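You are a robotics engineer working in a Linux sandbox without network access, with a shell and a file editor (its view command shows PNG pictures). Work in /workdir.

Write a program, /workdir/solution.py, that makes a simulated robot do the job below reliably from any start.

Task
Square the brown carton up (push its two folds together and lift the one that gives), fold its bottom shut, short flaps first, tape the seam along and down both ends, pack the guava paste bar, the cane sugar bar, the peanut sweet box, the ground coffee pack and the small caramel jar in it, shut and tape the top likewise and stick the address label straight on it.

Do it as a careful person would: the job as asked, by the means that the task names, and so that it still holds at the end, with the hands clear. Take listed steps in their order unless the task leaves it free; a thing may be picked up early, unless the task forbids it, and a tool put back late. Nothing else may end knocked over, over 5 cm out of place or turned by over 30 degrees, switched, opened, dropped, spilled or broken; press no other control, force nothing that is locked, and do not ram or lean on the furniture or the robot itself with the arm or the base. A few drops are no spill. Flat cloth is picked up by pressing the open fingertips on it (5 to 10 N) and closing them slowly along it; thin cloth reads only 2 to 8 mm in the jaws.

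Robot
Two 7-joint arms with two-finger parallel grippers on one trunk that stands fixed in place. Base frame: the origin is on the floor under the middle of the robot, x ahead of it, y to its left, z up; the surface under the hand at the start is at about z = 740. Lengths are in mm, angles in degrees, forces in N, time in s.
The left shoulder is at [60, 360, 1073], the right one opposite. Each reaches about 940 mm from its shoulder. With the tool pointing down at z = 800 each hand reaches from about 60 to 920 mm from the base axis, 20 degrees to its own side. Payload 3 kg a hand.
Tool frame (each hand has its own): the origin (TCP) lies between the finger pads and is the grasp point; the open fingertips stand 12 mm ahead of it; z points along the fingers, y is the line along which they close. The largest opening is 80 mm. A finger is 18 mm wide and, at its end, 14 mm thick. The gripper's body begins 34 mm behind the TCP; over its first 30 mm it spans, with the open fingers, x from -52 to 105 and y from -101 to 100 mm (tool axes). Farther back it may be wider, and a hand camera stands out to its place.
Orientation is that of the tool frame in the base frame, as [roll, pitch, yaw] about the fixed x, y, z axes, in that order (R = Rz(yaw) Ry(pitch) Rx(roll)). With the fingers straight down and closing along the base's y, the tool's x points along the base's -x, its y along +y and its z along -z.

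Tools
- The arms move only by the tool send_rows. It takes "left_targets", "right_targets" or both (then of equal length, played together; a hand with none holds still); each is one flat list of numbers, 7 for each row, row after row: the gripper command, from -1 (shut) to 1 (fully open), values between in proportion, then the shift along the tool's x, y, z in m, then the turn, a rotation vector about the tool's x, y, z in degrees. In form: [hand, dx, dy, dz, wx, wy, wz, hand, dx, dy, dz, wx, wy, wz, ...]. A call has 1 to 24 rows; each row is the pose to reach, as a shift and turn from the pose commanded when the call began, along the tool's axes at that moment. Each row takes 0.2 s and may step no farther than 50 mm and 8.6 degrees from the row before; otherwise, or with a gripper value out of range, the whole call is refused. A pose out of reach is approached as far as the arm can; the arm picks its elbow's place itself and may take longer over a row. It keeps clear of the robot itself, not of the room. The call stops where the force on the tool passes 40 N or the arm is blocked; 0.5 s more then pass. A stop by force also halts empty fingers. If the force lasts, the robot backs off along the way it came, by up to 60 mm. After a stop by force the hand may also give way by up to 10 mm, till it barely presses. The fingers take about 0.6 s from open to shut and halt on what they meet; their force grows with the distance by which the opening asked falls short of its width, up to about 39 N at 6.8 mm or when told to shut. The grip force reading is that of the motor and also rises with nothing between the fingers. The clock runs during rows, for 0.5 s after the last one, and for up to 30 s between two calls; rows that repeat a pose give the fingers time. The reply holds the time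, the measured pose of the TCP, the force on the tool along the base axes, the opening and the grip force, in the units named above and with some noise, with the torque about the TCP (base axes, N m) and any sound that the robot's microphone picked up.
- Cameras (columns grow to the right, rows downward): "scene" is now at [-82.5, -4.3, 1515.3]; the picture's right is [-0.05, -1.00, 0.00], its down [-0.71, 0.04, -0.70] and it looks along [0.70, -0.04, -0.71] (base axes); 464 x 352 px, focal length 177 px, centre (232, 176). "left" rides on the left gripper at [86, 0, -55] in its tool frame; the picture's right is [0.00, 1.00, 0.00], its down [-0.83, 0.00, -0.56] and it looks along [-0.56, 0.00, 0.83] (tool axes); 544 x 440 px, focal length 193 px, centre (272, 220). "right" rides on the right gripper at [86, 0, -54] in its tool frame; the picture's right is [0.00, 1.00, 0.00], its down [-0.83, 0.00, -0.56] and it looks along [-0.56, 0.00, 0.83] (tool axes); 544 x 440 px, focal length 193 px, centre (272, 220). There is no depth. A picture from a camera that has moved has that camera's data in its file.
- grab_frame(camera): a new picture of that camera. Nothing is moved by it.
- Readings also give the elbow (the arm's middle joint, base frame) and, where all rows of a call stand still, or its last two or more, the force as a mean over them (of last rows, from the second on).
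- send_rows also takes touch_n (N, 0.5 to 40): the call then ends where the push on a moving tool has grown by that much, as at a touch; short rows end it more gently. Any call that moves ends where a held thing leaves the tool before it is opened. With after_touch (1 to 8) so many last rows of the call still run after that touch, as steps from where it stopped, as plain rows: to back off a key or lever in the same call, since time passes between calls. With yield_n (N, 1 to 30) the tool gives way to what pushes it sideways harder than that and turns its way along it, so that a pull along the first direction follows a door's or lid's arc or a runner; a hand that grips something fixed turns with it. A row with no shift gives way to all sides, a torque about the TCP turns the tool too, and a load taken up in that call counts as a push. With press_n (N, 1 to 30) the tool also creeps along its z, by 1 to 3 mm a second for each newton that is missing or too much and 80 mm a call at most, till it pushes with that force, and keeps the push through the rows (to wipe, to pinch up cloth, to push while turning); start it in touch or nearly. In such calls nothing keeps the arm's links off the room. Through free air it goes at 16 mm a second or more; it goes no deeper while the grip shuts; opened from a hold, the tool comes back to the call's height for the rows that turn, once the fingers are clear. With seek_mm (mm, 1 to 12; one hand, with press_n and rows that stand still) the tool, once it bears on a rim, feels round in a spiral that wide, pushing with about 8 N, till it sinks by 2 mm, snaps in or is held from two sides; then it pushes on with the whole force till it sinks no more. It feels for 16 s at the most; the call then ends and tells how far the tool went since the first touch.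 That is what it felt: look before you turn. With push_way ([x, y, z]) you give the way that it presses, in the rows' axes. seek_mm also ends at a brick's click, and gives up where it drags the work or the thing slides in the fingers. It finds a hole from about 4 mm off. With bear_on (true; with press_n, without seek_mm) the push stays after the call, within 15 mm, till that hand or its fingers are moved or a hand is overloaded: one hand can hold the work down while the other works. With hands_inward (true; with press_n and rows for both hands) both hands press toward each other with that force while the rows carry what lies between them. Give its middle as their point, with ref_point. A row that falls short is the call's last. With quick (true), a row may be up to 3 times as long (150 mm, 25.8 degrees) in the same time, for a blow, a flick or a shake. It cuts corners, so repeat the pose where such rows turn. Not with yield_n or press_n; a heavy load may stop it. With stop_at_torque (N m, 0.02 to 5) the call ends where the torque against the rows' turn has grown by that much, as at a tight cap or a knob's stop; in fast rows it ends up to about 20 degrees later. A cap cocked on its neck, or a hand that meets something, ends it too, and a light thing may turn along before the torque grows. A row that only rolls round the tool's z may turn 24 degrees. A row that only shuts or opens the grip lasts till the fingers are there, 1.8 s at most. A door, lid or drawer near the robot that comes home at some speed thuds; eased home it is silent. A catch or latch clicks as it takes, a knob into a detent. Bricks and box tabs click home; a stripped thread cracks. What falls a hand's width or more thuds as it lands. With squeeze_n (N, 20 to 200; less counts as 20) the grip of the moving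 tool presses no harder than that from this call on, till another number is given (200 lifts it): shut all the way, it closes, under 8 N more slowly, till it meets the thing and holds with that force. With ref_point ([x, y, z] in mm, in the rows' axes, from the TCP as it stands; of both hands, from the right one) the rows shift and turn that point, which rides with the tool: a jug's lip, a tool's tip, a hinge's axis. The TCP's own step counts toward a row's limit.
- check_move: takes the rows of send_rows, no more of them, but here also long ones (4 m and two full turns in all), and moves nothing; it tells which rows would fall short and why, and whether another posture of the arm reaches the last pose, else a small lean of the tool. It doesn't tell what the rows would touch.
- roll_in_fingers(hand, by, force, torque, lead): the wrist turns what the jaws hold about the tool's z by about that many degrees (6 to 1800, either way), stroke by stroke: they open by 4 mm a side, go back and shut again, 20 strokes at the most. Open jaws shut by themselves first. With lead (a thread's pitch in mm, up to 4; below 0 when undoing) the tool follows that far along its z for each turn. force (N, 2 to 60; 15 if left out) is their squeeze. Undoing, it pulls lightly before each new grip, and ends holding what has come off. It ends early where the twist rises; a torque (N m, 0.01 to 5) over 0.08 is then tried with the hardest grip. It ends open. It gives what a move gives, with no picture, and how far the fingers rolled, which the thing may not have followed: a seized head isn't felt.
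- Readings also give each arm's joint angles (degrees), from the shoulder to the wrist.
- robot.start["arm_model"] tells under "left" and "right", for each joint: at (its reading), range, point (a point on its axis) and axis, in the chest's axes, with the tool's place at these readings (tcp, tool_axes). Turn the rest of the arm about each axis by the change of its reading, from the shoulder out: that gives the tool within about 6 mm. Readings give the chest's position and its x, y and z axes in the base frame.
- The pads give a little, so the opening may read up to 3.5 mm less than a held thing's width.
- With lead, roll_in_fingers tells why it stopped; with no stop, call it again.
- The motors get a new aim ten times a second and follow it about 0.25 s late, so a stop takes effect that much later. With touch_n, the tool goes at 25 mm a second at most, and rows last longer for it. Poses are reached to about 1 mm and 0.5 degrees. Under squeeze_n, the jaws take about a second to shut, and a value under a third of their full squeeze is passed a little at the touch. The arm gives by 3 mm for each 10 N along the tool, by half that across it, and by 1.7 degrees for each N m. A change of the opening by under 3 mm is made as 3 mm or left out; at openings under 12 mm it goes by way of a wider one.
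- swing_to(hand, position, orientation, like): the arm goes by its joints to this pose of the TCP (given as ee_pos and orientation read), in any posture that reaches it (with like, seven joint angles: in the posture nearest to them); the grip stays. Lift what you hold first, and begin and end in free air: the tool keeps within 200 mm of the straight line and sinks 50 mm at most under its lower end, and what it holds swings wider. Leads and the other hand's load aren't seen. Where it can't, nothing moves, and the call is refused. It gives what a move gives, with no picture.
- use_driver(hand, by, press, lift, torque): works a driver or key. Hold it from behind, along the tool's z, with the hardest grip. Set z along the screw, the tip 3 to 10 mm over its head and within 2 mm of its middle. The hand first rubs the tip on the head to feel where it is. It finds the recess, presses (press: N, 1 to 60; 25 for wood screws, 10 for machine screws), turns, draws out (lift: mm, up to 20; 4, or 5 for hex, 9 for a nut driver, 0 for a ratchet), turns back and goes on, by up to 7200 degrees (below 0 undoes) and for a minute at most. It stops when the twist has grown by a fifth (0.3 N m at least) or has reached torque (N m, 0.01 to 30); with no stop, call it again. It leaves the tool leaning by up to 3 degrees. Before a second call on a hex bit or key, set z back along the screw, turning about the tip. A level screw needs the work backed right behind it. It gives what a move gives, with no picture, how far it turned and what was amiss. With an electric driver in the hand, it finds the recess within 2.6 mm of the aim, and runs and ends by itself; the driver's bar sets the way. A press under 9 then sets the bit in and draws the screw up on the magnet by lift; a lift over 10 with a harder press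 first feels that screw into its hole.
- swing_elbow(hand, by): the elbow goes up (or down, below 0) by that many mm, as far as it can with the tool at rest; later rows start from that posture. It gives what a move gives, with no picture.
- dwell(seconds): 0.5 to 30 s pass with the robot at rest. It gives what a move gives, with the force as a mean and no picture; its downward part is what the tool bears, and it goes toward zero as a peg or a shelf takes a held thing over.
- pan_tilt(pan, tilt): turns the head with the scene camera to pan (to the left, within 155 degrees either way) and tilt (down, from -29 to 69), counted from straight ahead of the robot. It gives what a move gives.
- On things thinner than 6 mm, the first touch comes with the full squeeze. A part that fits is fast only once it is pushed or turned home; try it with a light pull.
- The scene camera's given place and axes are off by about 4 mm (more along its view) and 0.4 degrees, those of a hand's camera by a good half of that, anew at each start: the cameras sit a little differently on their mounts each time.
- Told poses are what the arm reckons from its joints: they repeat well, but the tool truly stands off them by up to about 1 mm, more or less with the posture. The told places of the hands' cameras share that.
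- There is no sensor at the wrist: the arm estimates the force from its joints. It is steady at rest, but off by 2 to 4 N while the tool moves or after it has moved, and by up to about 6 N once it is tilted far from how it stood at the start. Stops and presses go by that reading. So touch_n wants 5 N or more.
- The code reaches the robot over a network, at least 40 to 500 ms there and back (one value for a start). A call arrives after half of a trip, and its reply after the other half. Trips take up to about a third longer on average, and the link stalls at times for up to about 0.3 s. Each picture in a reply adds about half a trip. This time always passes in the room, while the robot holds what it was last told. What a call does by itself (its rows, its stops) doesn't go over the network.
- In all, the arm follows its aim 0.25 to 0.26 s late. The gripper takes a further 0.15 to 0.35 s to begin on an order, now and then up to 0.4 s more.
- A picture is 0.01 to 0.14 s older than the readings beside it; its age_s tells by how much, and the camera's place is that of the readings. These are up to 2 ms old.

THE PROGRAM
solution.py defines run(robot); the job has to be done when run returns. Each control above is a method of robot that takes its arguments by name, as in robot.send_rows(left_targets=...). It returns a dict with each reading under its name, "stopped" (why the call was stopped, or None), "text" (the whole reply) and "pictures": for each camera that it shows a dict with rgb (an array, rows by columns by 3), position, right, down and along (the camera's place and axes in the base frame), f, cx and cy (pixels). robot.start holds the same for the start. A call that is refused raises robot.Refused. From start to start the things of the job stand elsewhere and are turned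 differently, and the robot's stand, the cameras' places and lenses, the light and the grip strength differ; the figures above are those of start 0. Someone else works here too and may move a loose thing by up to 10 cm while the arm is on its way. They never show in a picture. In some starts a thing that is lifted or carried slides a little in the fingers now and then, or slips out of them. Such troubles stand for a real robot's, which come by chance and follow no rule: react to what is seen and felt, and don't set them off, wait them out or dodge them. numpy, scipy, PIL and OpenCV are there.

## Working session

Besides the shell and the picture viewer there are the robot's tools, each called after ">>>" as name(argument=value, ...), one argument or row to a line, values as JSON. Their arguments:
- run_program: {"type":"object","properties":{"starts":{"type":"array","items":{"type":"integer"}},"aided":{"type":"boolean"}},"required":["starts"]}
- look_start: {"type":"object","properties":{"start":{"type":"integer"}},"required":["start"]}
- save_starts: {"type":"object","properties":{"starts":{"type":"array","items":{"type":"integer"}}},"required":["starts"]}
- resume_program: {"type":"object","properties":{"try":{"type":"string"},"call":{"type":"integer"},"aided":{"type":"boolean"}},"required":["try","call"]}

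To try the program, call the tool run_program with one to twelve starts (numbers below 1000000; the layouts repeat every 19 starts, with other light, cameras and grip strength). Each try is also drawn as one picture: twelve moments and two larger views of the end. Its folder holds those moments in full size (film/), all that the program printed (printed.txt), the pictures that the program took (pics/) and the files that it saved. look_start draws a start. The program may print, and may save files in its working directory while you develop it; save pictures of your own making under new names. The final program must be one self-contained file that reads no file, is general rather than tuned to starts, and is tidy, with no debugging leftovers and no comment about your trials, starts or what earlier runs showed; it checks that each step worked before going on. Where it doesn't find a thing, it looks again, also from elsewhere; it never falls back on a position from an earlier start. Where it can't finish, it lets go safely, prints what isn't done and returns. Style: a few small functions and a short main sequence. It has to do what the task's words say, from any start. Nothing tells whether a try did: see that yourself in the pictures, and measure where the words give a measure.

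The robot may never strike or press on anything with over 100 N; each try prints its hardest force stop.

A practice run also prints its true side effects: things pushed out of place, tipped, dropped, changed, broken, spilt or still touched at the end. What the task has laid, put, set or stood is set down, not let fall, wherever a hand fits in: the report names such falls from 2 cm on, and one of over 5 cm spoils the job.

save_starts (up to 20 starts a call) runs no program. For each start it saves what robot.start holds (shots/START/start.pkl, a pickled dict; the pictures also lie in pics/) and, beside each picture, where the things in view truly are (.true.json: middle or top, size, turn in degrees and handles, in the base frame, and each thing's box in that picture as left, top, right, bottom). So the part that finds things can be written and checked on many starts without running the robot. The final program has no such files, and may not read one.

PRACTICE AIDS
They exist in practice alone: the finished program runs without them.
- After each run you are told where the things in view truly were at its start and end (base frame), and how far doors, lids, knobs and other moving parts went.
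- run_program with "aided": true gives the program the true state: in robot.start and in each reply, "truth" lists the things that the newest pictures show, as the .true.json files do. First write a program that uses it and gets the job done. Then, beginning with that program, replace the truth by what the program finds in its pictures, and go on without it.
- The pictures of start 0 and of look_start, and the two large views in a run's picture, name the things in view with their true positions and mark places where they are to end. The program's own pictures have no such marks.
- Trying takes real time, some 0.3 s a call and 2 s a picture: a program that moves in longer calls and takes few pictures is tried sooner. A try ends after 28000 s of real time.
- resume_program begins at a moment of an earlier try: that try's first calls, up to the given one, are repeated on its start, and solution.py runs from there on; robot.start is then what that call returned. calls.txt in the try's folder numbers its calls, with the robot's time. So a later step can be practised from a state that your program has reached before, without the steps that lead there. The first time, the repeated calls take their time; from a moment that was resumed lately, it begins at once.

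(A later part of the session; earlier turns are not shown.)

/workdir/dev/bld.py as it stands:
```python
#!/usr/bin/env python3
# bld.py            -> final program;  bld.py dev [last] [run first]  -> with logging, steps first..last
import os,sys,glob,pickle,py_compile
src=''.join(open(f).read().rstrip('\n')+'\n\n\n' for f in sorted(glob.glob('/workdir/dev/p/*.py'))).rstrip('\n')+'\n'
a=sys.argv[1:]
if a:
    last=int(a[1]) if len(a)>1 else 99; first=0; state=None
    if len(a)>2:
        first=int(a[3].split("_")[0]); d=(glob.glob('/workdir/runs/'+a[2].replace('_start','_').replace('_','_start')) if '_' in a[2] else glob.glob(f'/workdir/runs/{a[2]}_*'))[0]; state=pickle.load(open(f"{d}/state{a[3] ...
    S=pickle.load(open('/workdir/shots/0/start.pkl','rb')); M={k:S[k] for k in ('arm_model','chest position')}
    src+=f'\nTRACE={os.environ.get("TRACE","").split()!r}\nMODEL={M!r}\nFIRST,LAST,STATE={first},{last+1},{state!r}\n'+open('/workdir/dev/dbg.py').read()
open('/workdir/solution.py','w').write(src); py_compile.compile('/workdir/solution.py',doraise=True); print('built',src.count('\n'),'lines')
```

```bash
cd /workdir/dev; cp -r p p_148; ./bld.py; python -m pyflakes /workdir/solution.py 2>&1 | head; grep -n "truth\|open(\|TRACE" /workdir/solution.py | head; awk 'length>130' /workdir/solution.py | wc -l
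```

```text
built 1632 lines
python3.13: No module named pyflakes
1435:def bring_into_the_open(bench, name, neighbours_too=True):
1441:        bring_into_the_open(bench, min(others, key=lambda other: thing.distance(bench.things[other])), False)
1469:            bring_into_the_open(bench, name)
1476:        bring_into_the_open(bench, name)
0
```

>>> run_program(
  starts=[156,157,158,159,160,161,162,163,164,165,166,167],
)

```text
start 156: the program ran to its end; ended at 1471 s after 739 calls; force stops 0; side effects: none; picture: runs/149_start156/film.png
truly, at the start (base frame, mm): brown carton middle [710.0, 175.0, 742.0], turned -90.0 degrees; guava paste bar middle [705.0, 369.0, 756.0], turned -170.0 degrees; brown carton inside top [665.0, 175.0, 828.0], turned -90.0 degrees; cane sugar bar middle [699.0, 594.0, 754.0], turned -83.0 degrees; peanut sweet box middle [860.0, 403.0, 757.0], turned -34.0 degrees; ground coffee pack middle [831.0, 554.0, 759.0], turned 152.0 degrees; small caramel jar middle [570.0, 477.0, 770.0], turned -170.0 degrees; address label middle [695.0, -385.0, 815.0], turned -90.0 degrees; brown carton back bottom flap middle [616.0, 5.0, 752.0], turned to 0.0 degrees (shut 90.0, open 0.0); brown carton back wall middle [710.0, 5.0, 752.0], turned to 178.0 degrees (shut 90.0, open 0.0); brown carton front bottom flap middle [616.0, 175.0, 742.0], turned to 0.0 degrees (shut 90.0, open 0.0); brown carton left bottom flap middle [620.0, 210.0, 749.0], turned to 0.0 degrees (shut 90.0, open 0.0)
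truly, at the end (base frame, mm): brown carton middle [576.0, -17.0, 792.0], turned 141.0 degrees; address label middle [607.0, 24.0, 845.0], turned -130.0 degrees; label feeder middle [721.0, -385.0, 777.0], turned -90.0 degrees; brown carton right top flap middle [568.0, 103.0, 839.0], turned to 89.9 degrees (shut 90.0, open 0.0); brown carton back top flap middle [653.0, 88.0, 843.0], turned to 90.1 degrees (shut 90.0, open 0.0); brown carton back wall middle [680.0, 122.0, 792.0], turned to 92.2 degrees (shut 90.0, open 0.0); red tape gun middle [727.0, -214.0, 769.0], turned 2.0 degrees; brown carton right wall middle [533.0, 129.0, 792.0], turned to 87.8 degrees (shut 90.0, open 0.0); brown carton front top flap middle [603.0, 17.0, 843.0], turned to 90.1 degrees (shut 90.0, open 0.0); brown carton left top flap middle [688.0, 2.0, 839.0], turned to 89.9 degrees (shut 90.0, open 0.0); brown carton left wall middle [723.0, -24.0, 792.0], turned to 87.8 degrees (shut 90.0, open 0.0)
truly, parts that move: brown carton back bottom flap turns from 90 (shut) to 0 (open) degrees: 0 at the start, -89.2 to 90.3 on the way, 90 at the end; brown carton back wall turns from 90 (shut) to 0 (open) degrees: 178 at the start, 45 to 178 on the way, 92.2 at the end; brown carton front bottom flap turns from 90 (shut) to 0 (open) degrees: 0 at the start, -109 to 90.3 on the way, 90 at the end; brown carton left bottom flap turns from 90 (shut) to 0 (open) degrees: 0 at the start, 0 to 123.8 on the way, 89.7 at the end; brown carton left wall turns from 90 (shut) to 0 (open) degrees: 2 at the start, 2 to 135 on the way, 87.8 at the end; brown carton left top flap turns from 90 (shut) to 0 (open) degrees: 0 at the start, -99.7 to 125.9 on the way, 89.9 at the end; brown carton front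 top flap turns from 90 (shut) to 0 (open) degrees: 0 at the start, -89.9 to 90.3 on the way, 90.1 at the end; brown carton right wall turns from 90 (shut) to 0 (open) degrees: 2 at the start, 2 to 135 on the way, 87.8 at the end
Trouble at 'fold the short bottom flaps': it found no way there; nothing moved
Trouble at 'fold the short bottom flaps': it found no way there; nothing moved
Trouble at 'fold the short bottom flaps': it found no way there; nothing moved
Trouble at 'fold the short bottom flaps': it found no way there; nothing moved
Trouble at 'fold the short bottom flaps': it found no way there; nothing moved
Trouble at 'pack the cane sugar bar': it slipped out of the fingers
Trouble at 'tape the top': it slipped out of the fingers
Trouble at 'tape the top': a pose was out of reach
Trouble at 'tape the top': a pose was out of reach

start 157: the program ran to its end; ended at 1078 s after 527 calls; force stops 0; side effects: none; picture: runs/149_start157/film.png
truly, at the start (base frame, mm): brown carton middle [708.0, 8.0, 742.0], turned -80.0 degrees; guava paste bar middle [644.0, 219.0, 756.0], turned -94.0 degrees; brown carton inside top [664.0, 0.0, 828.0], turned -80.0 degrees; cane sugar bar middle [749.0, 217.0, 754.0], turned 169.0 degrees; peanut sweet box middle [934.0, 243.0, 757.0], turned -67.0 degrees; ground coffee pack middle [765.0, 371.0, 759.0], turned -84.0 degrees; small caramel jar middle [865.0, 455.0, 770.0], turned -39.0 degrees; address label middle [665.0, -553.0, 815.0], turned -117.0 degrees; brown carton back bottom flap middle [645.0, -176.0, 752.0], turned to 0.0 degrees (shut 90.0, open 0.0); brown carton back wall middle [737.0, -159.0, 752.0], turned to 178.0 degrees (shut 90.0, open 0.0); red tape gun middle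 [766.0, -328.0, 769.0], turned -9.0 degrees; brown carton back top flap middle [830.0, -143.0, 752.0], turned to 0.0 degrees (shut 90.0, open 0.0); brown carton front bottom flap middle [615.0, -8.0, 742.0], turned to 0.0 degrees (shut 90.0, open 0.0); brown carton left bottom flap middle [613.0, 27.0, 749.0], turned to 0.0 degrees (shut 90.0, open 0.0); brown carton left wall middle [701.0, 43.0, 749.0], turned to 2.0 degrees (shut 90.0, open 0.0); brown carton front top flap middle [800.0, 25.0, 742.0], turned to 0.0 degrees (shut 90.0, open 0.0)
truly, at the end (base frame, mm): brown carton middle [565.0, -90.0, 792.0], turned 136.0 degrees; address label middle [599.0, -50.0, 845.0], turned -134.0 degrees; brown carton left top flap middle [679.0, -81.0, 839.0], turned to 89.9 degrees (shut 90.0, open 0.0); red tape gun middle [765.0, -327.0, 769.0], turned -10.0 degrees; brown carton front top flap middle [595.0, -59.0, 843.0], turned to 90.1 degrees (shut 90.0, open 0.0); brown carton left wall middle [711.0, -110.0, 792.0], turned to 87.8 degrees (shut 90.0, open 0.0); brown carton right top flap middle [568.0, 31.0, 839.0], turned to 89.9 degrees (shut 90.0, open 0.0); label feeder middle [688.0, -565.0, 777.0], turned -117.0 degrees; brown carton back top flap middle [652.0, 8.0, 843.0], turned to 90.1 degrees (shut 90.0, open 0.0); brown carton right wall middle [536.0, 60.0, 792.0], turned to 87.8 degrees (shut 90.0, open 0.0); brown carton back wall middle [682.0, 39.0, 792.0], turned to 92.2 degrees (shut 90.0, open 0.0)
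truly, parts that move: brown carton back bottom flap turns from 90 (shut) to 0 (open) degrees: 0 at the start, -89.8 to 90.3 on the way, 90 at the end; brown carton back wall turns from 90 (shut) to 0 (open) degrees: 178 at the start, 45 to 178 on the way, 92.2 at the end; brown carton back top flap turns from 90 (shut) to 0 (open) degrees: 0 at the start, -109.2 to 90.3 on the way, 90.1 at the end; brown carton front bottom flap turns from 90 (shut) to 0 (open) degrees: 0 at the start, -109 to 90.3 on the way, 90 at the end; brown carton left bottom flap turns from 90 (shut) to 0 (open) degrees: 0 at the start, 0 to 124.4 on the way, 89.7 at the end; brown carton left wall turns from 90 (shut) to 0 (open) degrees: 2 at the start, 2 to 135 on the way, 87.8 at the end; brown carton front top flap turns from 90 (shut) to 0 (open) degrees: 0 at the start, -89.2 to 90.3 on the way, 90.1 at the end; brown carton left top flap turns from 90 (shut) to 0 (open) degrees: 0 at the start, -99.4 to 123.8 on the way, 89.9 at the end

start 158: the program ran to its end; ended at 1094 s after 559 calls; force stops 2, the hardest at 40 N; side effects: none; picture: runs/149_start158/film.png
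truly, at the start (base frame, mm): brown carton middle [676.0, 15.0, 742.0], turned -80.0 degrees; guava paste bar middle [622.0, 216.0, 756.0], turned 133.0 degrees; brown carton inside top [632.0, 7.0, 828.0], turned -80.0 degrees; cane sugar bar middle [860.0, 263.0, 754.0], turned -134.0 degrees; peanut sweet box middle [738.0, 280.0, 757.0], turned -119.0 degrees; ground coffee pack middle [865.0, 412.0, 759.0], turned 116.0 degrees; small caramel jar middle [680.0, 434.0, 770.0], turned -130.0 degrees; address label middle [674.0, -577.0, 815.0], turned -70.0 degrees; brown carton back bottom flap middle [614.0, -169.0, 752.0], turned to 0.0 degrees (shut 90.0, open 0.0); brown carton back wall middle [707.0, -152.0, 752.0], turned to 178.0 degrees (shut 90.0, open 0.0); brown carton back top flap middle [799.0, -135.0, 752.0], turned to 0.0 degrees (shut 90.0, open 0.0); red tape gun middle [739.0, -374.0, 769.0], turned 0.0 degrees; brown carton front bottom flap middle [583.0, -2.0, 742.0], turned to 0.0 degrees (shut 90.0, open 0.0); brown carton left bottom flap middle [581.0, 33.0, 749.0], turned to 0.0 degrees (shut 90.0, open 0.0); brown carton left wall middle [669.0, 50.0, 749.0], turned to 2.0 degrees (shut 90.0, open 0.0); brown carton front top flap middle [768.0, 32.0, 742.0], turned to 0.0 degrees (shut 90.0, open 0.0)
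truly, at the end (base frame, mm): brown carton middle [575.0, -94.0, 792.0], turned 136.0 degrees; address label middle [612.0, -65.0, 845.0], turned -135.0 degrees; brown carton left top flap middle [689.0, -86.0, 839.0], turned to 89.9 degrees (shut 90.0, open 0.0); red tape gun middle [744.0, -374.0, 769.0], turned 0.0 degrees; brown carton front top flap middle [605.0, -63.0, 843.0], turned to 90.1 degrees (shut 90.0, open 0.0); brown carton left wall middle [721.0, -114.0, 792.0], turned to 87.9 degrees (shut 90.0, open 0.0); brown carton right top flap middle [578.0, 26.0, 839.0], turned to 89.9 degrees (shut 90.0, open 0.0); label feeder middle [698.0, -568.0, 777.0], turned -70.0 degrees; brown carton back top flap middle [662.0, 4.0, 843.0], turned to 90.1 degrees (shut 90.0, open 0.0); brown carton right wall middle [546.0, 56.0, 792.0], turned to 87.9 degrees (shut 90.0, open 0.0); brown carton back wall middle [692.0, 35.0, 792.0], turned to 92.1 degrees (shut 90.0, open 0.0)
truly, parts that move: brown carton back bottom flap turns from 90 (shut) to 0 (open) degrees: 0 at the start, -89.3 to 90.3 on the way, 90 at the end; brown carton back wall turns from 90 (shut) to 0 (open) degrees: 178 at the start, 45 to 178 on the way, 92.1 at the end; brown carton back top flap turns from 90 (shut) to 0 (open) degrees: 0 at the start, -108.4 to 90.3 on the way, 90.1 at the end; brown carton front bottom flap turns from 90 (shut) to 0 (open) degrees: 0 at the start, -108.8 to 90.3 on the way, 90 at the end; brown carton left bottom flap turns from 90 (shut) to 0 (open) degrees: 0 at the start, 0 to 122.9 on the way, 89.7 at the end; brown carton left wall turns from 90 (shut) to 0 (open) degrees: 2 at the start, 2 to 135 on the way, 87.9 at the end; brown carton front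 top flap turns from 90 (shut) to 0 (open) degrees: 0 at the start, -89.9 to 90.3 on the way, 90.1 at the end; brown carton left top flap turns from 90 (shut) to 0 (open) degrees: 0 at the start, -100.1 to 124.3 on the way, 89.9 at the end
Trouble at 'make room': the fingers have missed
Trouble at 'square the carton up': stopped in row 4 (left hand): the force on the tool passed its limit at 40 N (the readings are from after the stop); the commanded pose is now the measured one
Trouble at 'square the carton up': stopped in row 3 (right hand): the force on the tool passed its limit at 40 N (the readings are from after the stop); the commanded pose is now the measured one

start 159: the program ran to its end; ended at 1046 s after 518 calls; force stops 0; side effects: none; picture: runs/149_start159/film.png
truly, at the start (base frame, mm): brown carton middle [724.0, 159.0, 742.0], turned -99.0 degrees; guava paste bar middle [609.0, 428.0, 756.0], turned 155.0 degrees; brown carton inside top [680.0, 166.0, 828.0], turned -99.0 degrees; cane sugar bar middle [720.0, 357.0, 754.0], turned -85.0 degrees; peanut sweet box middle [840.0, 366.0, 757.0], turned -103.0 degrees; ground coffee pack middle [904.0, 495.0, 759.0], turned -53.0 degrees; small caramel jar middle [737.0, 530.0, 770.0], turned -31.0 degrees; address label middle [705.0, -370.0, 815.0], turned -115.0 degrees; brown carton back bottom flap middle [605.0, 5.0, 752.0], turned to 0.0 degrees (shut 90.0, open 0.0); brown carton right bottom flap middle [603.0, -30.0, 745.0], turned to -0.0 degrees (shut 90.0, open 0.0); brown carton back wall middle [698.0, -9.0, 752.0], turned to 178.0 degrees (shut 90.0, open 0.0); brown carton front bottom flap middle [631.0, 173.0, 742.0], turned to 0.0 degrees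 (shut 90.0, open 0.0); brown carton left bottom flap middle [640.0, 207.0, 749.0], turned to 0.0 degrees (shut 90.0, open 0.0); brown carton back top flap middle [790.0, -23.0, 752.0], turned to 0.0 degrees (shut 90.0, open 0.0); red tape gun middle [751.0, -200.0, 769.0], turned -8.0 degrees; brown carton left wall middle [729.0, 194.0, 749.0], turned to 2.0 degrees (shut 90.0, open 0.0)
truly, at the end (base frame, mm): brown carton middle [579.0, -17.0, 792.0], turned 141.0 degrees; address label middle [614.0, 16.0, 845.0], turned -129.0 degrees; label feeder middle [729.0, -381.0, 777.0], turned -115.0 degrees; brown carton right top flap middle [571.0, 103.0, 839.0], turned to 89.9 degrees (shut 90.0, open 0.0); brown carton back top flap middle [656.0, 88.0, 843.0], turned to 90.1 degrees (shut 90.0, open 0.0); brown carton right wall middle [537.0, 129.0, 792.0], turned to 88.0 degrees (shut 90.0, open 0.0); brown carton back wall middle [684.0, 121.0, 792.0], turned to 92.0 degrees (shut 90.0, open 0.0); red tape gun middle [749.0, -204.0, 769.0], turned -8.0 degrees; brown carton front top flap middle [606.0, 17.0, 843.0], turned to 90.1 degrees (shut 90.0, open 0.0); brown carton right bottom flap middle [571.0, 103.0, 745.0], turned to 89.7 degrees (shut 90.0, open 0.0); brown carton left top flap middle [691.0, 2.0, 839.0], turned to 89.9 degrees (shut 90.0, open 0.0); brown carton left wall middle [726.0, -24.0, 792.0], turned to 88.0 degrees (shut 90.0, open 0.0)
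truly, parts that move: brown carton back bottom flap turns from 90 (shut) to 0 (open) degrees: 0 at the start, -90 to 90.3 on the way, 90 at the end; brown carton right bottom flap turns from 90 (shut) to 0 (open) degrees: -0 at the start, -0 to 128.7 on the way, 89.7 at the end; brown carton back wall turns from 90 (shut) to 0 (open) degrees: 178 at the start, 45 to 178 on the way, 92 at the end; brown carton front bottom flap turns from 90 (shut) to 0 (open) degrees: 0 at the start, -108.9 to 90.3 on the way, 90 at the end; brown carton left bottom flap turns from 90 (shut) to 0 (open) degrees: 0 at the start, 0 to 123.9 on the way, 89.7 at the end; brown carton back top flap turns from 90 (shut) to 0 (open) degrees: 0 at the start, -110.1 to 90.3 on the way, 90.1 at the end; brown carton left wall turns from 90 (shut) to 0 (open) degrees: 2 at the start, 2 to 135 on the way, 88 at the end; brown carton left top flap turns from 90 (shut) to 0 (open) degrees: 0 at the start, -99.4 to 127.5 on the way, 89.9 at the end

start 160: the program ran to its end; ended at 1113 s after 572 calls; force stops 0; side effects: none; picture: runs/149_start160/film.png
truly, at the start (base frame, mm): brown carton middle [682.0, 75.0, 742.0], turned -75.0 degrees; guava paste bar middle [616.0, 301.0, 756.0], turned -99.0 degrees; brown carton inside top [639.0, 63.0, 828.0], turned -75.0 degrees; cane sugar bar middle [697.0, 403.0, 754.0], turned 104.0 degrees; peanut sweet box middle [918.0, 271.0, 757.0], turned 93.0 degrees; ground coffee pack middle [830.0, 305.0, 759.0], turned -80.0 degrees; small caramel jar middle [715.0, 301.0, 770.0], turned -162.0 degrees; address label middle [880.0, -528.0, 815.0], turned -54.0 degrees; brown carton back bottom flap middle [636.0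, -114.0, 752.0], turned to 0.0 degrees (shut 90.0, open 0.0); brown carton back wall middle [727.0, -89.0, 752.0], turned to 178.0 degrees (shut 90.0, open 0.0); brown carton front bottom flap middle [592.0, 50.0, 742.0], turned to 0.0 degrees (shut 90.0, open 0.0); brown carton left bottom flap middle [586.0, 85.0, 749.0], turned to 0.0 degrees (shut 90.0, open 0.0); brown carton left wall middle [673.0, 109.0, 749.0], turned to 2.0 degrees (shut 90.0, open 0.0); brown carton back top flap middle [817.0, -65.0, 752.0], turned to 0.0 degrees (shut 90.0, open 0.0); brown carton left top flap middle [760.0, 132.0, 749.0], turned to 0.0 degrees (shut 90.0, open 0.0)
truly, at the end (base frame, mm): brown carton middle [562.0, -85.0, 792.0], turned 137.0 degrees; address label middle [594.0, -59.0, 845.0], turned -133.0 degrees; brown carton left top flap middle [676.0, -74.0, 839.0], turned to 89.9 degrees (shut 90.0, open 0.0); brown carton front top flap middle [592.0, -53.0, 843.0], turned to 90.2 degrees (shut 90.0, open 0.0); red tape gun middle [804.0, -339.0, 769.0], turned -11.0 degrees; brown carton left wall middle [708.0, -102.0, 792.0], turned to 87.8 degrees (shut 90.0, open 0.0); brown carton right top flap middle [562.0, 35.0, 839.0], turned to 89.9 degrees (shut 90.0, open 0.0); brown carton back top flap middle [646.0, 15.0, 843.0], turned to 90.1 degrees (shut 90.0, open 0.0); brown carton right wall middle [530.0, 64.0, 792.0], turned to 87.8 degrees (shut 90.0, open 0.0); brown carton back wall middle [676.0, 46.0, 792.0], turned to 92.2 degrees (shut 90.0, open 0.0)
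truly, parts that move: brown carton back bottom flap turns from 90 (shut) to 0 (open) degrees: 0 at the start, -89.4 to 90.3 on the way, 90 at the end; brown carton back wall turns from 90 (shut) to 0 (open) degrees: 178 at the start, 45 to 178 on the way, 92.2 at the end; brown carton front bottom flap turns from 90 (shut) to 0 (open) degrees: 0 at the start, -107.3 to 90.3 on the way, 90 at the end; brown carton left bottom flap turns from 90 (shut) to 0 (open) degrees: 0 at the start, 0 to 124.3 on the way, 89.7 at the end; brown carton left wall turns from 90 (shut) to 0 (open) degrees: 2 at the start, 2 to 135 on the way, 87.8 at the end; brown carton back top flap turns from 90 (shut) to 0 (open) degrees: 0 at the start, -107.6 to 90.3 on the way, 90.1 at the end; brown carton left top flap turns from 90 (shut) to 0 (open) degrees: 0 at the start, -99.7 to 124.9 on the way, 89.9 at the end; brown carton right bottom flap turns from 90 (shut) to 0 (open) degrees: -0 at the start, -0 to 123.3 on the way, 89.7 at the end
Trouble at 'tape the bottom': the tape has not taken hold

start 161: the program ran to its end; ended at 1089 s after 506 calls; force stops 0; side effects: none; picture: runs/149_start161/film.png
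truly, at the start (base frame, mm): brown carton middle [710.0, 125.0, 742.0], turned -90.0 degrees; guava paste bar middle [670.0, 318.0, 756.0], turned 95.0 degrees; brown carton inside top [665.0, 125.0, 828.0], turned -90.0 degrees; cane sugar bar middle [769.0, 333.0, 754.0], turned 143.0 degrees; peanut sweet box middle [866.0, 470.0, 757.0], turned 98.0 degrees; ground coffee pack middle [739.0, 458.0, 759.0], turned 68.0 degrees; small caramel jar middle [567.0, 366.0, 770.0], turned 1.0 degrees; address label middle [695.0, -435.0, 815.0], turned -90.0 degrees; brown carton back bottom flap middle [616.0, -45.0, 752.0], turned to 0.0 degrees (shut 90.0, open 0.0); brown carton back wall middle [710.0, -45.0, 752.0], turned to 178.0 degrees (shut 90.0, open 0.0); red tape gun middle [724.0, -266.0, 769.0], turned 2.0 degrees; brown carton back top flap middle [804.0, -45.0, 752.0], turned to 0.0 degrees (shut 90.0, open 0.0); brown carton front bottom flap middle [616.0, 125.0, 742.0], turned to 0.0 degrees (shut 90.0, open 0.0); brown carton left bottom flap middle [620.0, 160.0, 749.0], turned to 0.0 degrees (shut 90.0, open 0.0); label feeder middle [721.0, -435.0, 777.0], turned -90.0 degrees; brown carton left wall middle [710.0, 160.0, 749.0], turned to 2.0 degrees (shut 90.0, open 0.0)
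truly, at the end (base frame, mm): brown carton middle [564.0, -66.0, 792.0], turned 140.0 degrees; address label middle [591.0, -30.0, 845.0], turned -130.0 degrees; label feeder middle [721.0, -435.0, 777.0], turned -90.0 degrees; red tape gun middle [722.0, -265.0, 769.0], turned 2.0 degrees; brown carton right top flap middle [559.0, 54.0, 839.0], turned to 89.9 degrees (shut 90.0, open 0.0); brown carton left top flap middle [677.0, -50.0, 839.0], turned to 89.9 degrees (shut 90.0, open 0.0); brown carton back top flap middle [643.0, 37.0, 843.0], turned to 90.0 degrees (shut 90.0, open 0.0); brown carton front top flap middle [592.0, -33.0, 843.0], turned to 90.1 degrees (shut 90.0, open 0.0); brown carton back wall middle [671.0, 71.0, 792.0], turned to 92.2 degrees (shut 90.0, open 0.0); brown carton right wall middle [525.0, 80.0, 792.0], turned to 87.8 degrees (shut 90.0, open 0.0); brown carton left wall middle [711.0, -76.0, 792.0], turned to 87.8 degrees (shut 90.0, open 0.0)
truly, parts that move: brown carton back bottom flap turns from 90 (shut) to 0 (open) degrees: 0 at the start, -90 to 90.4 on the way, 90 at the end; brown carton back wall turns from 90 (shut) to 0 (open) degrees: 178 at the start, 45 to 178 on the way, 92.2 at the end; brown carton back top flap turns from 90 (shut) to 0 (open) degrees: 0 at the start, -109.2 to 90.3 on the way, 90 at the end; brown carton front bottom flap turns from 90 (shut) to 0 (open) degrees: 0 at the start, -108.5 to 90.3 on the way, 90 at the end; brown carton left bottom flap turns from 90 (shut) to 0 (open) degrees: 0 at the start, 0 to 124.9 on the way, 89.7 at the end; brown carton left wall turns from 90 (shut) to 0 (open) degrees: 2 at the start, 2 to 135 on the way, 87.8 at the end; brown carton left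 top flap turns from 90 (shut) to 0 (open) degrees: 0 at the start, -100.5 to 126 on the way, 89.9 at the end; brown carton right bottom flap turns from 90 (shut) to 0 (open) degrees: -0 at the start, -0 to 123.7 on the way, 89.7 at the end

start 162: the program ran to its end; ended at 995 s after 522 calls; force stops 0; side effects: none; picture: runs/149_start162/film.png
truly, at the start (base frame, mm): guava paste bar middle [806.0, 346.0, 756.0], turned -155.0 degrees; brown carton inside top [665.0, 25.0, 828.0], turned -90.0 degrees; cane sugar bar middle [671.0, 233.0, 754.0], turned 81.0 degrees; peanut sweet box middle [859.0, 243.0, 757.0], turned 49.0 degrees; ground coffee pack middle [708.0, 439.0, 759.0], turned -9.0 degrees; small caramel jar middle [587.0, 319.0, 770.0], turned 78.0 degrees; address label middle [695.0, -535.0, 815.0], turned -90.0 degrees; brown carton back bottom flap middle [616.0, -145.0, 752.0], turned to 0.0 degrees (shut 90.0, open 0.0); brown carton back wall middle [710.0, -145.0, 752.0], turned to 178.0 degrees (shut 90.0, open 0.0); brown carton front bottom flap middle [616.0, 25.0, 742.0], turned to 0.0 degrees (shut 90.0, open 0.0); brown carton left bottom flap middle [620.0, 60.0, 749.0], turned to 0.0 degrees (shut 90.0, open 0.0); brown carton left wall middle [710.0, 60.0, 749.0], turned to 2.0 degrees (shut 90.0, open 0.0); brown carton back top flap middle [804.0, -145.0, 752.0], turned to 0.0 degrees (shut 90.0, open 0.0); red tape gun middle [724.0, -366.0, 769.0], turned 2.0 degrees; brown carton front top flap middle [804.0, 25.0, 742.0], turned to 0.0 degrees (shut 90.0, open 0.0); brown carton left top flap middle [800.0, 60.0, 749.0], turned to 0.0 degrees (shut 90.0, open 0.0)
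truly, at the end (base frame, mm): brown carton middle [565.0, -85.0, 792.0], turned 135.0 degrees; address label middle [603.0, -54.0, 845.0], turned -135.0 degrees; red tape gun middle [725.0, -367.0, 769.0], turned 2.0 degrees; brown carton left top flap middle [679.0, -78.0, 839.0], turned to 89.9 degrees (shut 90.0, open 0.0); brown carton front top flap middle [595.0, -55.0, 843.0], turned to 90.2 degrees (shut 90.0, open 0.0); brown carton left wall middle [710.0, -107.0, 792.0], turned to 87.7 degrees (shut 90.0, open 0.0); label feeder middle [721.0, -535.0, 777.0], turned -90.0 degrees; brown carton right top flap middle [569.0, 35.0, 839.0], turned to 89.9 degrees (shut 90.0, open 0.0); brown carton back top flap middle [652.0, 12.0, 843.0], turned to 90.1 degrees (shut 90.0, open 0.0); brown carton right wall middle [537.0, 64.0, 792.0], turned to 87.7 degrees (shut 90.0, open 0.0); brown carton back wall middle [682.0, 43.0, 792.0], turned to 92.3 degrees (shut 90.0, open 0.0)
truly, parts that move: brown carton back bottom flap turns from 90 (shut) to 0 (open) degrees: 0 at the start, -89.4 to 90.3 on the way, 90 at the end; brown carton back wall turns from 90 (shut) to 0 (open) degrees: 178 at the start, 45 to 178 on the way, 92.3 at the end; brown carton front bottom flap turns from 90 (shut) to 0 (open) degrees: 0 at the start, -109.7 to 90.3 on the way, 90 at the end; brown carton left bottom flap turns from 90 (shut) to 0 (open) degrees: 0 at the start, 0 to 126.9 on the way, 89.7 at the end; brown carton left wall turns from 90 (shut) to 0 (open) degrees: 2 at the start, 2 to 135 on the way, 87.7 at the end; brown carton back top flap turns from 90 (shut) to 0 (open) degrees: 0 at the start, -108.5 to 90.3 on the way, 90.1 at the end; brown carton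 front top flap turns from 90 (shut) to 0 (open) degrees: 0 at the start, -89.9 to 90.3 on the way, 90.2 at the end; brown carton left top flap turns from 90 (shut) to 0 (open) degrees: 0 at the start, -99.6 to 127.3 on the way, 89.9 at the end
Trouble at 'make room': something is in the way of the fingers

start 163: the program ran to its end; ended at 736 s after 309 calls; force stops 0; side effects: none; picture: runs/149_start163/film.png
truly, at the start (base frame, mm): brown carton middle [744.0, 53.0, 742.0], turned -93.0 degrees; guava paste bar middle [605.0, 365.0, 756.0], turned 52.0 degrees; brown carton inside top [699.0, 56.0, 828.0], turned -93.0 degrees; cane sugar bar middle [720.0, 366.0, 754.0], turned -170.0 degrees; peanut sweet box middle [710.0, 478.0, 757.0], turned 5.0 degrees; ground coffee pack middle [904.0, 438.0, 759.0], turned -96.0 degrees; small caramel jar middle [844.0, 301.0, 770.0], turned 30.0 degrees; address label middle [737.0, -493.0, 815.0], turned -110.0 degrees; brown carton back bottom flap middle [640.0, -111.0, 752.0], turned to 0.0 degrees (shut 90.0, open 0.0); brown carton back wall middle [734.0, -117.0, 752.0], turned to 178.0 degrees (shut 90.0, open 0.0); brown carton front bottom flap middle [650.0, 59.0, 742.0], turned to 0.0 degrees (shut 90.0, open 0.0); red tape gun middle [743.0, -320.0, 769.0], turned -1.0 degrees; brown carton back top flap middle [828.0, -122.0, 752.0], turned to 0.0 degrees (shut 90.0, open 0.0); brown carton left bottom flap middle [656.0, 93.0, 749.0], turned to 0.0 degrees (shut 90.0, open 0.0); brown carton left wall middle [746.0, 88.0, 749.0], turned to 2.0 degrees (shut 90.0, open 0.0); brown carton front top flap middle [838.0, 47.0, 742.0], turned to 0.0 degrees (shut 90.0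, open 0.0)
truly, at the end (base frame, mm): brown carton middle [675.0, 47.0, 876.0], turned 136.0 degrees; guava paste bar middle [605.0, 365.0, 756.0], turned 52.0 degrees; brown carton inside top [614.0, -15.0, 921.0], turned 136.0 degrees; cane sugar bar middle [720.0, 366.0, 754.0], turned -170.0 degrees; peanut sweet box middle [710.0, 478.0, 757.0], turned 5.0 degrees; ground coffee pack middle [904.0, 438.0, 759.0], turned -96.0 degrees; small caramel jar middle [844.0, 301.0, 770.0], turned 30.0 degrees; address label middle [737.0, -493.0, 815.0], turned -110.0 degrees; brown carton back bottom flap middle [576.0, -53.0, 954.0], turned to 50.7 degrees (shut 90.0, open 0.0); brown carton left bottom flap middle [670.0, -69.0, 925.0], turned to 87.0 degrees (shut 90.0, open 0.0); brown carton left wall middle [701.0, -99.0, 876.0], turned to 89.5 degrees (shut 90.0, open 0.0); brown carton front bottom flap middle [657.0, 29.0, 962.0], turned to 35.5 degrees (shut 90.0, open 0.0); brown carton back wall middle [553.0, -77.0, 876.0], turned to 90.5 degrees (shut 90.0, open 0.0); brown carton right bottom flap middle [557.0, 40.0, 925.0], turned to 87.7 degrees (shut 90.0, open 0.0); brown carton right wall middle [526.0, 70.0, 876.0], turned to 89.5 degrees (shut 90.0, open 0.0); label feeder middle [761.0, -502.0, 777.0], turned -110.0 degrees
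truly, parts that move: brown carton back bottom flap turns from 90 (shut) to 0 (open) degrees: 0 at the start, -91 to 89.7 on the way, 50.7 at the end; brown carton back wall turns from 90 (shut) to 0 (open) degrees: 178 at the start, 45 to 178 on the way, 90.5 at the end; brown carton front bottom flap turns from 90 (shut) to 0 (open) degrees: 0 at the start, -108.5 to 89 on the way, 35.5 at the end; brown carton back top flap turns from 90 (shut) to 0 (open) degrees: 0 at the start, 0 to 2.6 on the way, 1.8 at the end; brown carton left bottom flap turns from 90 (shut) to 0 (open) degrees: 0 at the start, 0 to 127.6 on the way, 87 at the end; brown carton left wall turns from 90 (shut) to 0 (open) degrees: 2 at the start, 2 to 135 on the way, 89.5 at the end; brown carton front top flap turns from 90 (shut) to 0 (open) degrees: 0 at the start, -0.7 to 0.5 on the way, 0.2 at the end; brown carton left top flap turns from 90 (shut) to 0 (open) degrees: 0 at the start, 0 to 0 on the way, 0 at the end
Trouble at 'tape the bottom': it slipped out of the fingers
Trouble at 'tape the bottom': it found no way there; nothing moved
Trouble at 'tape the bottom': it found no way there; nothing moved
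Trouble at 'tape the bottom': it found no way there; nothing moved
Trouble at 'tape the bottom': it found no way there; nothing moved
Trouble at 'tape the bottom': it found no way there; nothing moved
Trouble at 'tape the bottom': it found no way there; nothing moved
Trouble at 'tape the bottom': it found no way there; nothing moved
Not done: tape the bottom; turn the carton over; set it straight; spread the long top flaps; spread the short top flaps; pack the guava paste bar; pack the cane sugar bar; pack the peanut sweet box; pack the ground coffee pack; pack the small caramel jar; fold the short top flaps; fold the long top flaps; tape the top; lay the label on it; press the label on; put the gun back

start 164: the program ran to its end; ended at 1217 s after 542 calls; force stops 0; side effects: none; picture: runs/149_start164/film.png
truly, at the start (base frame, mm): guava paste bar middle [606.0, 307.0, 756.0], turned -79.0 degrees; brown carton inside top [621.0, 99.0, 828.0], turned -76.0 degrees; cane sugar bar middle [773.0, 333.0, 754.0], turned -78.0 degrees; peanut sweet box middle [928.0, 256.0, 757.0], turned -74.0 degrees; ground coffee pack middle [875.0, 444.0, 759.0], turned 156.0 degrees; small caramel jar middle [601.0, 459.0, 770.0], turned -116.0 degrees; address label middle [737.0, -512.0, 815.0], turned -61.0 degrees; brown carton back bottom flap middle [615.0, -78.0, 752.0], turned to 0.0 degrees (shut 90.0, open 0.0); brown carton front bottom flap middle [573.0, 87.0, 742.0], turned to 0.0 degrees (shut 90.0, open 0.0); brown carton left bottom flap middle [568.0, 122.0, 749.0], turned to 0.0 degrees (shut 90.0, open 0.0); brown carton left wall middle [655.0, 144.0, 749.0], turned to 2.0 degrees (shut 90.0, open 0.0); brown carton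 back wall middle [706.0, -55.0, 752.0], turned to 178.0 degrees (shut 90.0, open 0.0); brown carton left top flap middle [743.0, 166.0, 749.0], turned to 0.0 degrees (shut 90.0, open 0.0)
truly, at the end (base frame, mm): brown carton middle [567.0, -94.0, 792.0], turned 136.0 degrees; address label middle [596.0, -62.0, 845.0], turned -134.0 degrees; brown carton left top flap middle [681.0, -85.0, 839.0], turned to 89.9 degrees (shut 90.0, open 0.0); red tape gun middle [762.0, -327.0, 769.0], turned 4.0 degrees; brown carton front top flap middle [597.0, -63.0, 843.0], turned to 90.2 degrees (shut 90.0, open 0.0); brown carton left wall middle [713.0, -114.0, 792.0], turned to 88.1 degrees (shut 90.0, open 0.0); label feeder middle [760.0, -500.0, 777.0], turned -61.0 degrees; brown carton right top flap middle [569.0, 26.0, 839.0], turned to 89.9 degrees (shut 90.0, open 0.0); brown carton back top flap middle [653.0, 4.0, 843.0], turned to 90.0 degrees (shut 90.0, open 0.0); brown carton right wall middle [538.0, 55.0, 792.0], turned to 88.1 degrees (shut 90.0, open 0.0); brown carton back wall middle [683.0, 35.0, 792.0], turned to 91.9 degrees (shut 90.0, open 0.0)
truly, parts that move: brown carton back bottom flap turns from 90 (shut) to 0 (open) degrees: 0 at the start, -90.1 to 90.3 on the way, 90 at the end; brown carton front bottom flap turns from 90 (shut) to 0 (open) degrees: 0 at the start, -108.8 to 90.3 on the way, 90 at the end; brown carton left bottom flap turns from 90 (shut) to 0 (open) degrees: 0 at the start, 0 to 127.5 on the way, 89.7 at the end; brown carton left wall turns from 90 (shut) to 0 (open) degrees: 2 at the start, 2 to 135 on the way, 88.1 at the end; brown carton back wall turns from 90 (shut) to 0 (open) degrees: 178 at the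 start, 45 to 178 on the way, 91.9 at the end; brown carton left top flap turns from 90 (shut) to 0 (open) degrees: 0 at the start, -102.4 to 126.1 on the way, 89.9 at the end; brown carton front top flap turns from 90 (shut) to 0 (open) degrees: 0 at the start, -90.2 to 90.3 on the way, 90.2 at the end; brown carton back top flap turns from 90 (shut) to 0 (open) degrees: 0 at the start, -108.7 to 90.3 on the way, 90 at the end
Trouble at 'pack the cane sugar bar': the fingers have missed

start 165: the program ran to its end; ended at 1584 s after 883 calls; force stops 0; side effects: none; picture: runs/149_start165/film.png
truly, at the start (base frame, mm): guava paste bar middle [599.0, 365.0, 756.0], turned -108.0 degrees; brown carton inside top [665.0, 125.0, 828.0], turned -90.0 degrees; cane sugar bar middle [688.0, 309.0, 754.0], turned -69.0 degrees; peanut sweet box middle [890.0, 330.0, 757.0], turned -9.0 degrees; ground coffee pack middle [736.0, 512.0, 759.0], turned 178.0 degrees; small caramel jar middle [615.0, 477.0, 770.0], turned -46.0 degrees; address label middle [695.0, -435.0, 815.0], turned -90.0 degrees; brown carton back bottom flap middle [616.0, -45.0, 752.0], turned to 0.0 degrees (shut 90.0, open 0.0); brown carton back wall middle [710.0, -45.0, 752.0], turned to 178.0 degrees (shut 90.0, open 0.0); brown carton front bottom flap middle [616.0, 125.0, 742.0], turned to 0.0 degrees (shut 90.0, open 0.0); red tape gun middle [724.0, -266.0, 769.0], turned 2.0 degrees; brown carton back top flap middle [804.0, -45.0, 752.0], turned to 0.0 degrees (shut 90.0, open 0.0); brown carton left bottom flap middle [620.0, 160.0, 749.0], turned to 0.0 degrees (shut 90.0, open 0.0); brown carton left wall middle [710.0, 160.0, 749.0], turned to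 2.0 degrees (shut 90.0, open 0.0); brown carton front top flap middle [804.0, 125.0, 742.0], turned to 0.0 degrees (shut 90.0, open 0.0); brown carton left top flap middle [800.0, 160.0, 749.0], turned to 0.0 degrees (shut 90.0, open 0.0)
truly, at the end (base frame, mm): brown carton middle [617.0, -119.0, 792.0], turned 119.0 degrees; address label middle [749.0, -124.0, 846.0], turned -23.0 degrees; brown carton left top flap middle [730.0, -145.0, 839.0], turned to 89.7 degrees (shut 90.0, open 0.0); brown carton front top flap middle [654.0, -98.0, 843.0], turned to 89.9 degrees (shut 90.0, open 0.0); red tape gun middle [696.0, -269.0, 769.0], turned 4.0 degrees; label feeder middle [721.0, -435.0, 777.0], turned -90.0 degrees; brown carton left wall middle [752.0, -183.0, 792.0], turned to 89.7 degrees (shut 90.0, open 0.0); brown carton back top flap middle [730.0, -55.0, 844.0], turned to 89.0 degrees (shut 90.0, open 0.0); brown carton right top flap middle [654.0, -8.0, 839.0], turned to 89.7 degrees (shut 90.0, open 0.0); brown carton right wall middle [633.0, 30.0, 792.0], turned to 89.7 degrees (shut 90.0, open 0.0)
truly, parts that move: brown carton back bottom flap turns from 90 (shut) to 0 (open) degrees: 0 at the start, -90.4 to 90.3 on the way, 90 at the end; brown carton back wall turns from 90 (shut) to 0 (open) degrees: 178 at the start, 45 to 178 on the way, 90.3 at the end; brown carton front bottom flap turns from 90 (shut) to 0 (open) degrees: 0 at the start, -108.8 to 90.3 on the way, 90 at the end; brown carton back top flap turns from 90 (shut) to 0 (open) degrees: 0 at the start, -108.3 to 90.3 on the way, 89 at the end; brown carton left bottom flap turns from 90 (shut) to 0 (open) degrees: 0 at the start, 0 to 126.2 on the way, 89.7 at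 the end; brown carton left wall turns from 90 (shut) to 0 (open) degrees: 2 at the start, 2 to 135 on the way, 89.7 at the end; brown carton front top flap turns from 90 (shut) to 0 (open) degrees: 0 at the start, -91.9 to 90.3 on the way, 89.9 at the end; brown carton left top flap turns from 90 (shut) to 0 (open) degrees: 0 at the start, -98.8 to 125 on the way, 89.7 at the end
Trouble at 'press the label on': the label does not lie straight on the carton
Trouble at 'press the label on': the label does not lie straight on the carton
Trouble at 'press the label on': the label does not lie straight on the carton
Trouble at 'press the label on': the label does not lie straight on the carton
Trouble at 'press the label on': the label does not lie straight on the carton
Trouble at 'press the label on': the label does not lie straight on the carton
Trouble at 'press the label on': the label does not lie straight on the carton
Trouble at 'press the label on': the label does not lie straight on the carton
Not done: press the label on; put the gun back

start 166: the program ran to its end; ended at 1245 s after 586 calls; force stops 0; side effects: none; picture: runs/149_start166/film.png
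truly, at the start (base frame, mm): brown carton middle [726.0, -2.0, 742.0], turned -93.0 degrees; guava paste bar middle [571.0, 178.0, 756.0], turned -99.0 degrees; brown carton inside top [682.0, 0.0, 828.0], turned -93.0 degrees; cane sugar bar middle [662.0, 209.0, 754.0], turned -66.0 degrees; peanut sweet box middle [845.0, 184.0, 757.0], turned -68.0 degrees; ground coffee pack middle [815.0, 351.0, 759.0], turned -49.0 degrees; small caramel jar middle [576.0, 306.0, 770.0], turned -73.0 degrees; address label middle [660.0, -624.0, 815.0], turned -85.0 degrees; brown carton left bottom flap middle [639.0, 38.0, 749.0], turned to 0.0 degrees (shut 90.0, open 0.0); brown carton back bottom flap middle [622.0, -166.0, 752.0], turned to 0.0 degrees (shut 90.0, open 0.0); brown carton back wall middle [716.0, -172.0, 752.0], turned to 178.0 degrees (shut 90.0, open 0.0); brown carton left wall middle [728.0, 33.0, 749.0], turned to 2.0 degrees (shut 90.0, open 0.0); brown carton front bottom flap middle [633.0, 3.0, 742.0], turned to 0.0 degrees (shut 90.0, open 0.0); red tape gun middle [741.0, -424.0, 769.0], turned 8.0 degrees; brown carton back top flap middle [810.0, -178.0, 752.0], turned to 0.0 degrees (shut 90.0, open 0.0); brown carton left top flap middle [818.0, 27.0, 749.0], turned to 0.0 degrees (shut 90.0, open 0.0)
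truly, at the end (base frame, mm): brown carton middle [565.0, -88.0, 792.0], turned 137.0 degrees; address label middle [594.0, -62.0, 845.0], turned -133.0 degrees; brown carton left top flap middle [681.0, -78.0, 839.0], turned to 89.9 degrees (shut 90.0, open 0.0); red tape gun middle [743.0, -427.0, 769.0], turned 8.0 degrees; brown carton front top flap middle [594.0, -56.0, 843.0], turned to 90.1 degrees (shut 90.0, open 0.0); brown carton left wall middle [713.0, -107.0, 792.0], turned to 89.7 degrees (shut 90.0, open 0.0); brown carton right top flap middle [566.0, 30.0, 839.0], turned to 89.9 degrees (shut 90.0, open 0.0); brown carton back top flap middle [653.0, 8.0, 843.0], turned to 90.1 degrees (shut 90.0, open 0.0); brown carton right wall middle [535.0, 59.0, 792.0], turned to 89.7 degrees (shut 90.0, open 0.0); brown carton back wall middle [683.0, 40.0, 792.0], turned to 90.3 degrees (shut 90.0, open 0.0); label feeder middle [686.0, -622.0, 777.0], turned -85.0 degrees
truly, parts that move: brown carton left bottom flap turns from 90 (shut) to 0 (open) degrees: 0 at the start, 0 to 126.4 on the way, 89.7 at the end; brown carton back bottom flap turns from 90 (shut) to 0 (open) degrees: 0 at the start, -89.5 to 90.3 on the way, 90 at the end; brown carton back wall turns from 90 (shut) to 0 (open) degrees: 178 at the start, 45 to 178 on the way, 90.3 at the end; brown carton left wall turns from 90 (shut) to 0 (open) degrees: 2 at the start, 2 to 135 on the way, 89.7 at the end; brown carton front bottom flap turns from 90 (shut) to 0 (open) degrees: 0 at the start, -108.9 to 90.3 on the way, 90 at the end; brown carton back top flap turns from 90 (shut) to 0 (open) degrees: 0 at the start, -108.9 to 90.3 on the way, 90.1 at the end; brown carton left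 top flap turns from 90 (shut) to 0 (open) degrees: 0 at the start, -99.4 to 127.7 on the way, 89.9 at the end; brown carton front top flap turns from 90 (shut) to 0 (open) degrees: 0 at the start, -89.8 to 90.3 on the way, 90.1 at the end
Trouble at 'tape the bottom': the tape has not taken hold
Trouble at 'pack the guava paste bar': something is in the way of the fingers

start 167: the program ran to its end; ended at 978 s after 489 calls; force stops 0; side effects: none; picture: runs/149_start167/film.png
truly, at the start (base frame, mm): brown carton middle [652.0, 232.0, 742.0], turned -78.0 degrees; guava paste bar middle [625.0, 439.0, 756.0], turned -43.0 degrees; brown carton inside top [609.0, 223.0, 828.0], turned -78.0 degrees; cane sugar bar middle [886.0, 426.0, 754.0], turned 6.0 degrees; peanut sweet box middle [636.0, 630.0, 757.0], turned -101.0 degrees; ground coffee pack middle [807.0, 594.0, 759.0], turned -158.0 degrees; small caramel jar middle [554.0, 548.0, 770.0], turned 88.0 degrees; address label middle [765.0, -436.0, 815.0], turned -51.0 degrees; brown carton back bottom flap middle [596.0, 47.0, 752.0], turned to 0.0 degrees (shut 90.0, open 0.0); brown carton back wall middle [687.0, 66.0, 752.0], turned to 178.0 degrees (shut 90.0, open 0.0); brown carton back top flap middle [779.0, 85.0, 752.0], turned to 0.0 degrees (shut 90.0, open 0.0); brown carton front bottom flap middle [561.0, 213.0, 742.0], turned to 0.0 degrees (shut 90.0, open 0.0); brown carton left bottom flap middle [557.0, 248.0, 749.0], turned to 0.0 degrees (shut 90.0, open 0.0); red tape gun middle [714.0, -205.0, 769.0], turned 12.0 degrees; brown carton left wall middle [645.0, 267.0, 749.0], turned to 2.0 degrees (shut 90.0, open 0.0); brown carton front top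 flap middle [744.0, 252.0, 742.0], turned to 0.0 degrees (shut 90.0, open 0.0)
truly, at the end (base frame, mm): brown carton middle [567.0, -37.0, 792.0], turned 140.0 degrees; address label middle [599.0, -6.0, 845.0], turned -129.0 degrees; brown carton right top flap middle [563.0, 80.0, 839.0], turned to 89.9 degrees (shut 90.0, open 0.0); brown carton back top flap middle [651.0, 63.0, 843.0], turned to 90.0 degrees (shut 90.0, open 0.0); red tape gun middle [720.0, -215.0, 769.0], turned -1.0 degrees; label feeder middle [785.0, -419.0, 777.0], turned -51.0 degrees; brown carton right wall middle [530.0, 108.0, 792.0], turned to 89.8 degrees (shut 90.0, open 0.0); brown carton back wall middle [678.0, 96.0, 792.0], turned to 90.2 degrees (shut 90.0, open 0.0); brown carton left top flap middle [683.0, -21.0, 839.0], turned to 89.9 degrees (shut 90.0, open 0.0); brown carton front top flap middle [595.0, -4.0, 843.0], turned to 90.2 degrees (shut 90.0, open 0.0); brown carton left wall middle [716.0, -48.0, 792.0], turned to 89.8 degrees (shut 90.0, open 0.0)
truly, parts that move: brown carton back bottom flap turns from 90 (shut) to 0 (open) degrees: 0 at the start, -91.8 to 90.3 on the way, 90 at the end; brown carton back wall turns from 90 (shut) to 0 (open) degrees: 178 at the start, 45 to 178 on the way, 90.2 at the end; brown carton back top flap turns from 90 (shut) to 0 (open) degrees: 0 at the start, -110.2 to 90.3 on the way, 90 at the end; brown carton front bottom flap turns from 90 (shut) to 0 (open) degrees: 0 at the start, -108.6 to 90.3 on the way, 90 at the end; brown carton left bottom flap turns from 90 (shut) to 0 (open) degrees: 0 at the start, 0 to 127.7 on the way, 89.7 at the end; brown carton left wall turns from 90 (shut) to 0 (open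) degrees: 2 at the start, 2 to 135 on the way, 89.8 at the end; brown carton front top flap turns from 90 (shut) to 0 (open) degrees: 0 at the start, -91.6 to 90.3 on the way, 90.2 at the end; brown carton left top flap turns from 90 (shut) to 0 (open) degrees: 0 at the start, -99.2 to 127.4 on the way, 89.9 at the end
Trouble at 'pack the cane sugar bar': it slipped out of the fingers
```

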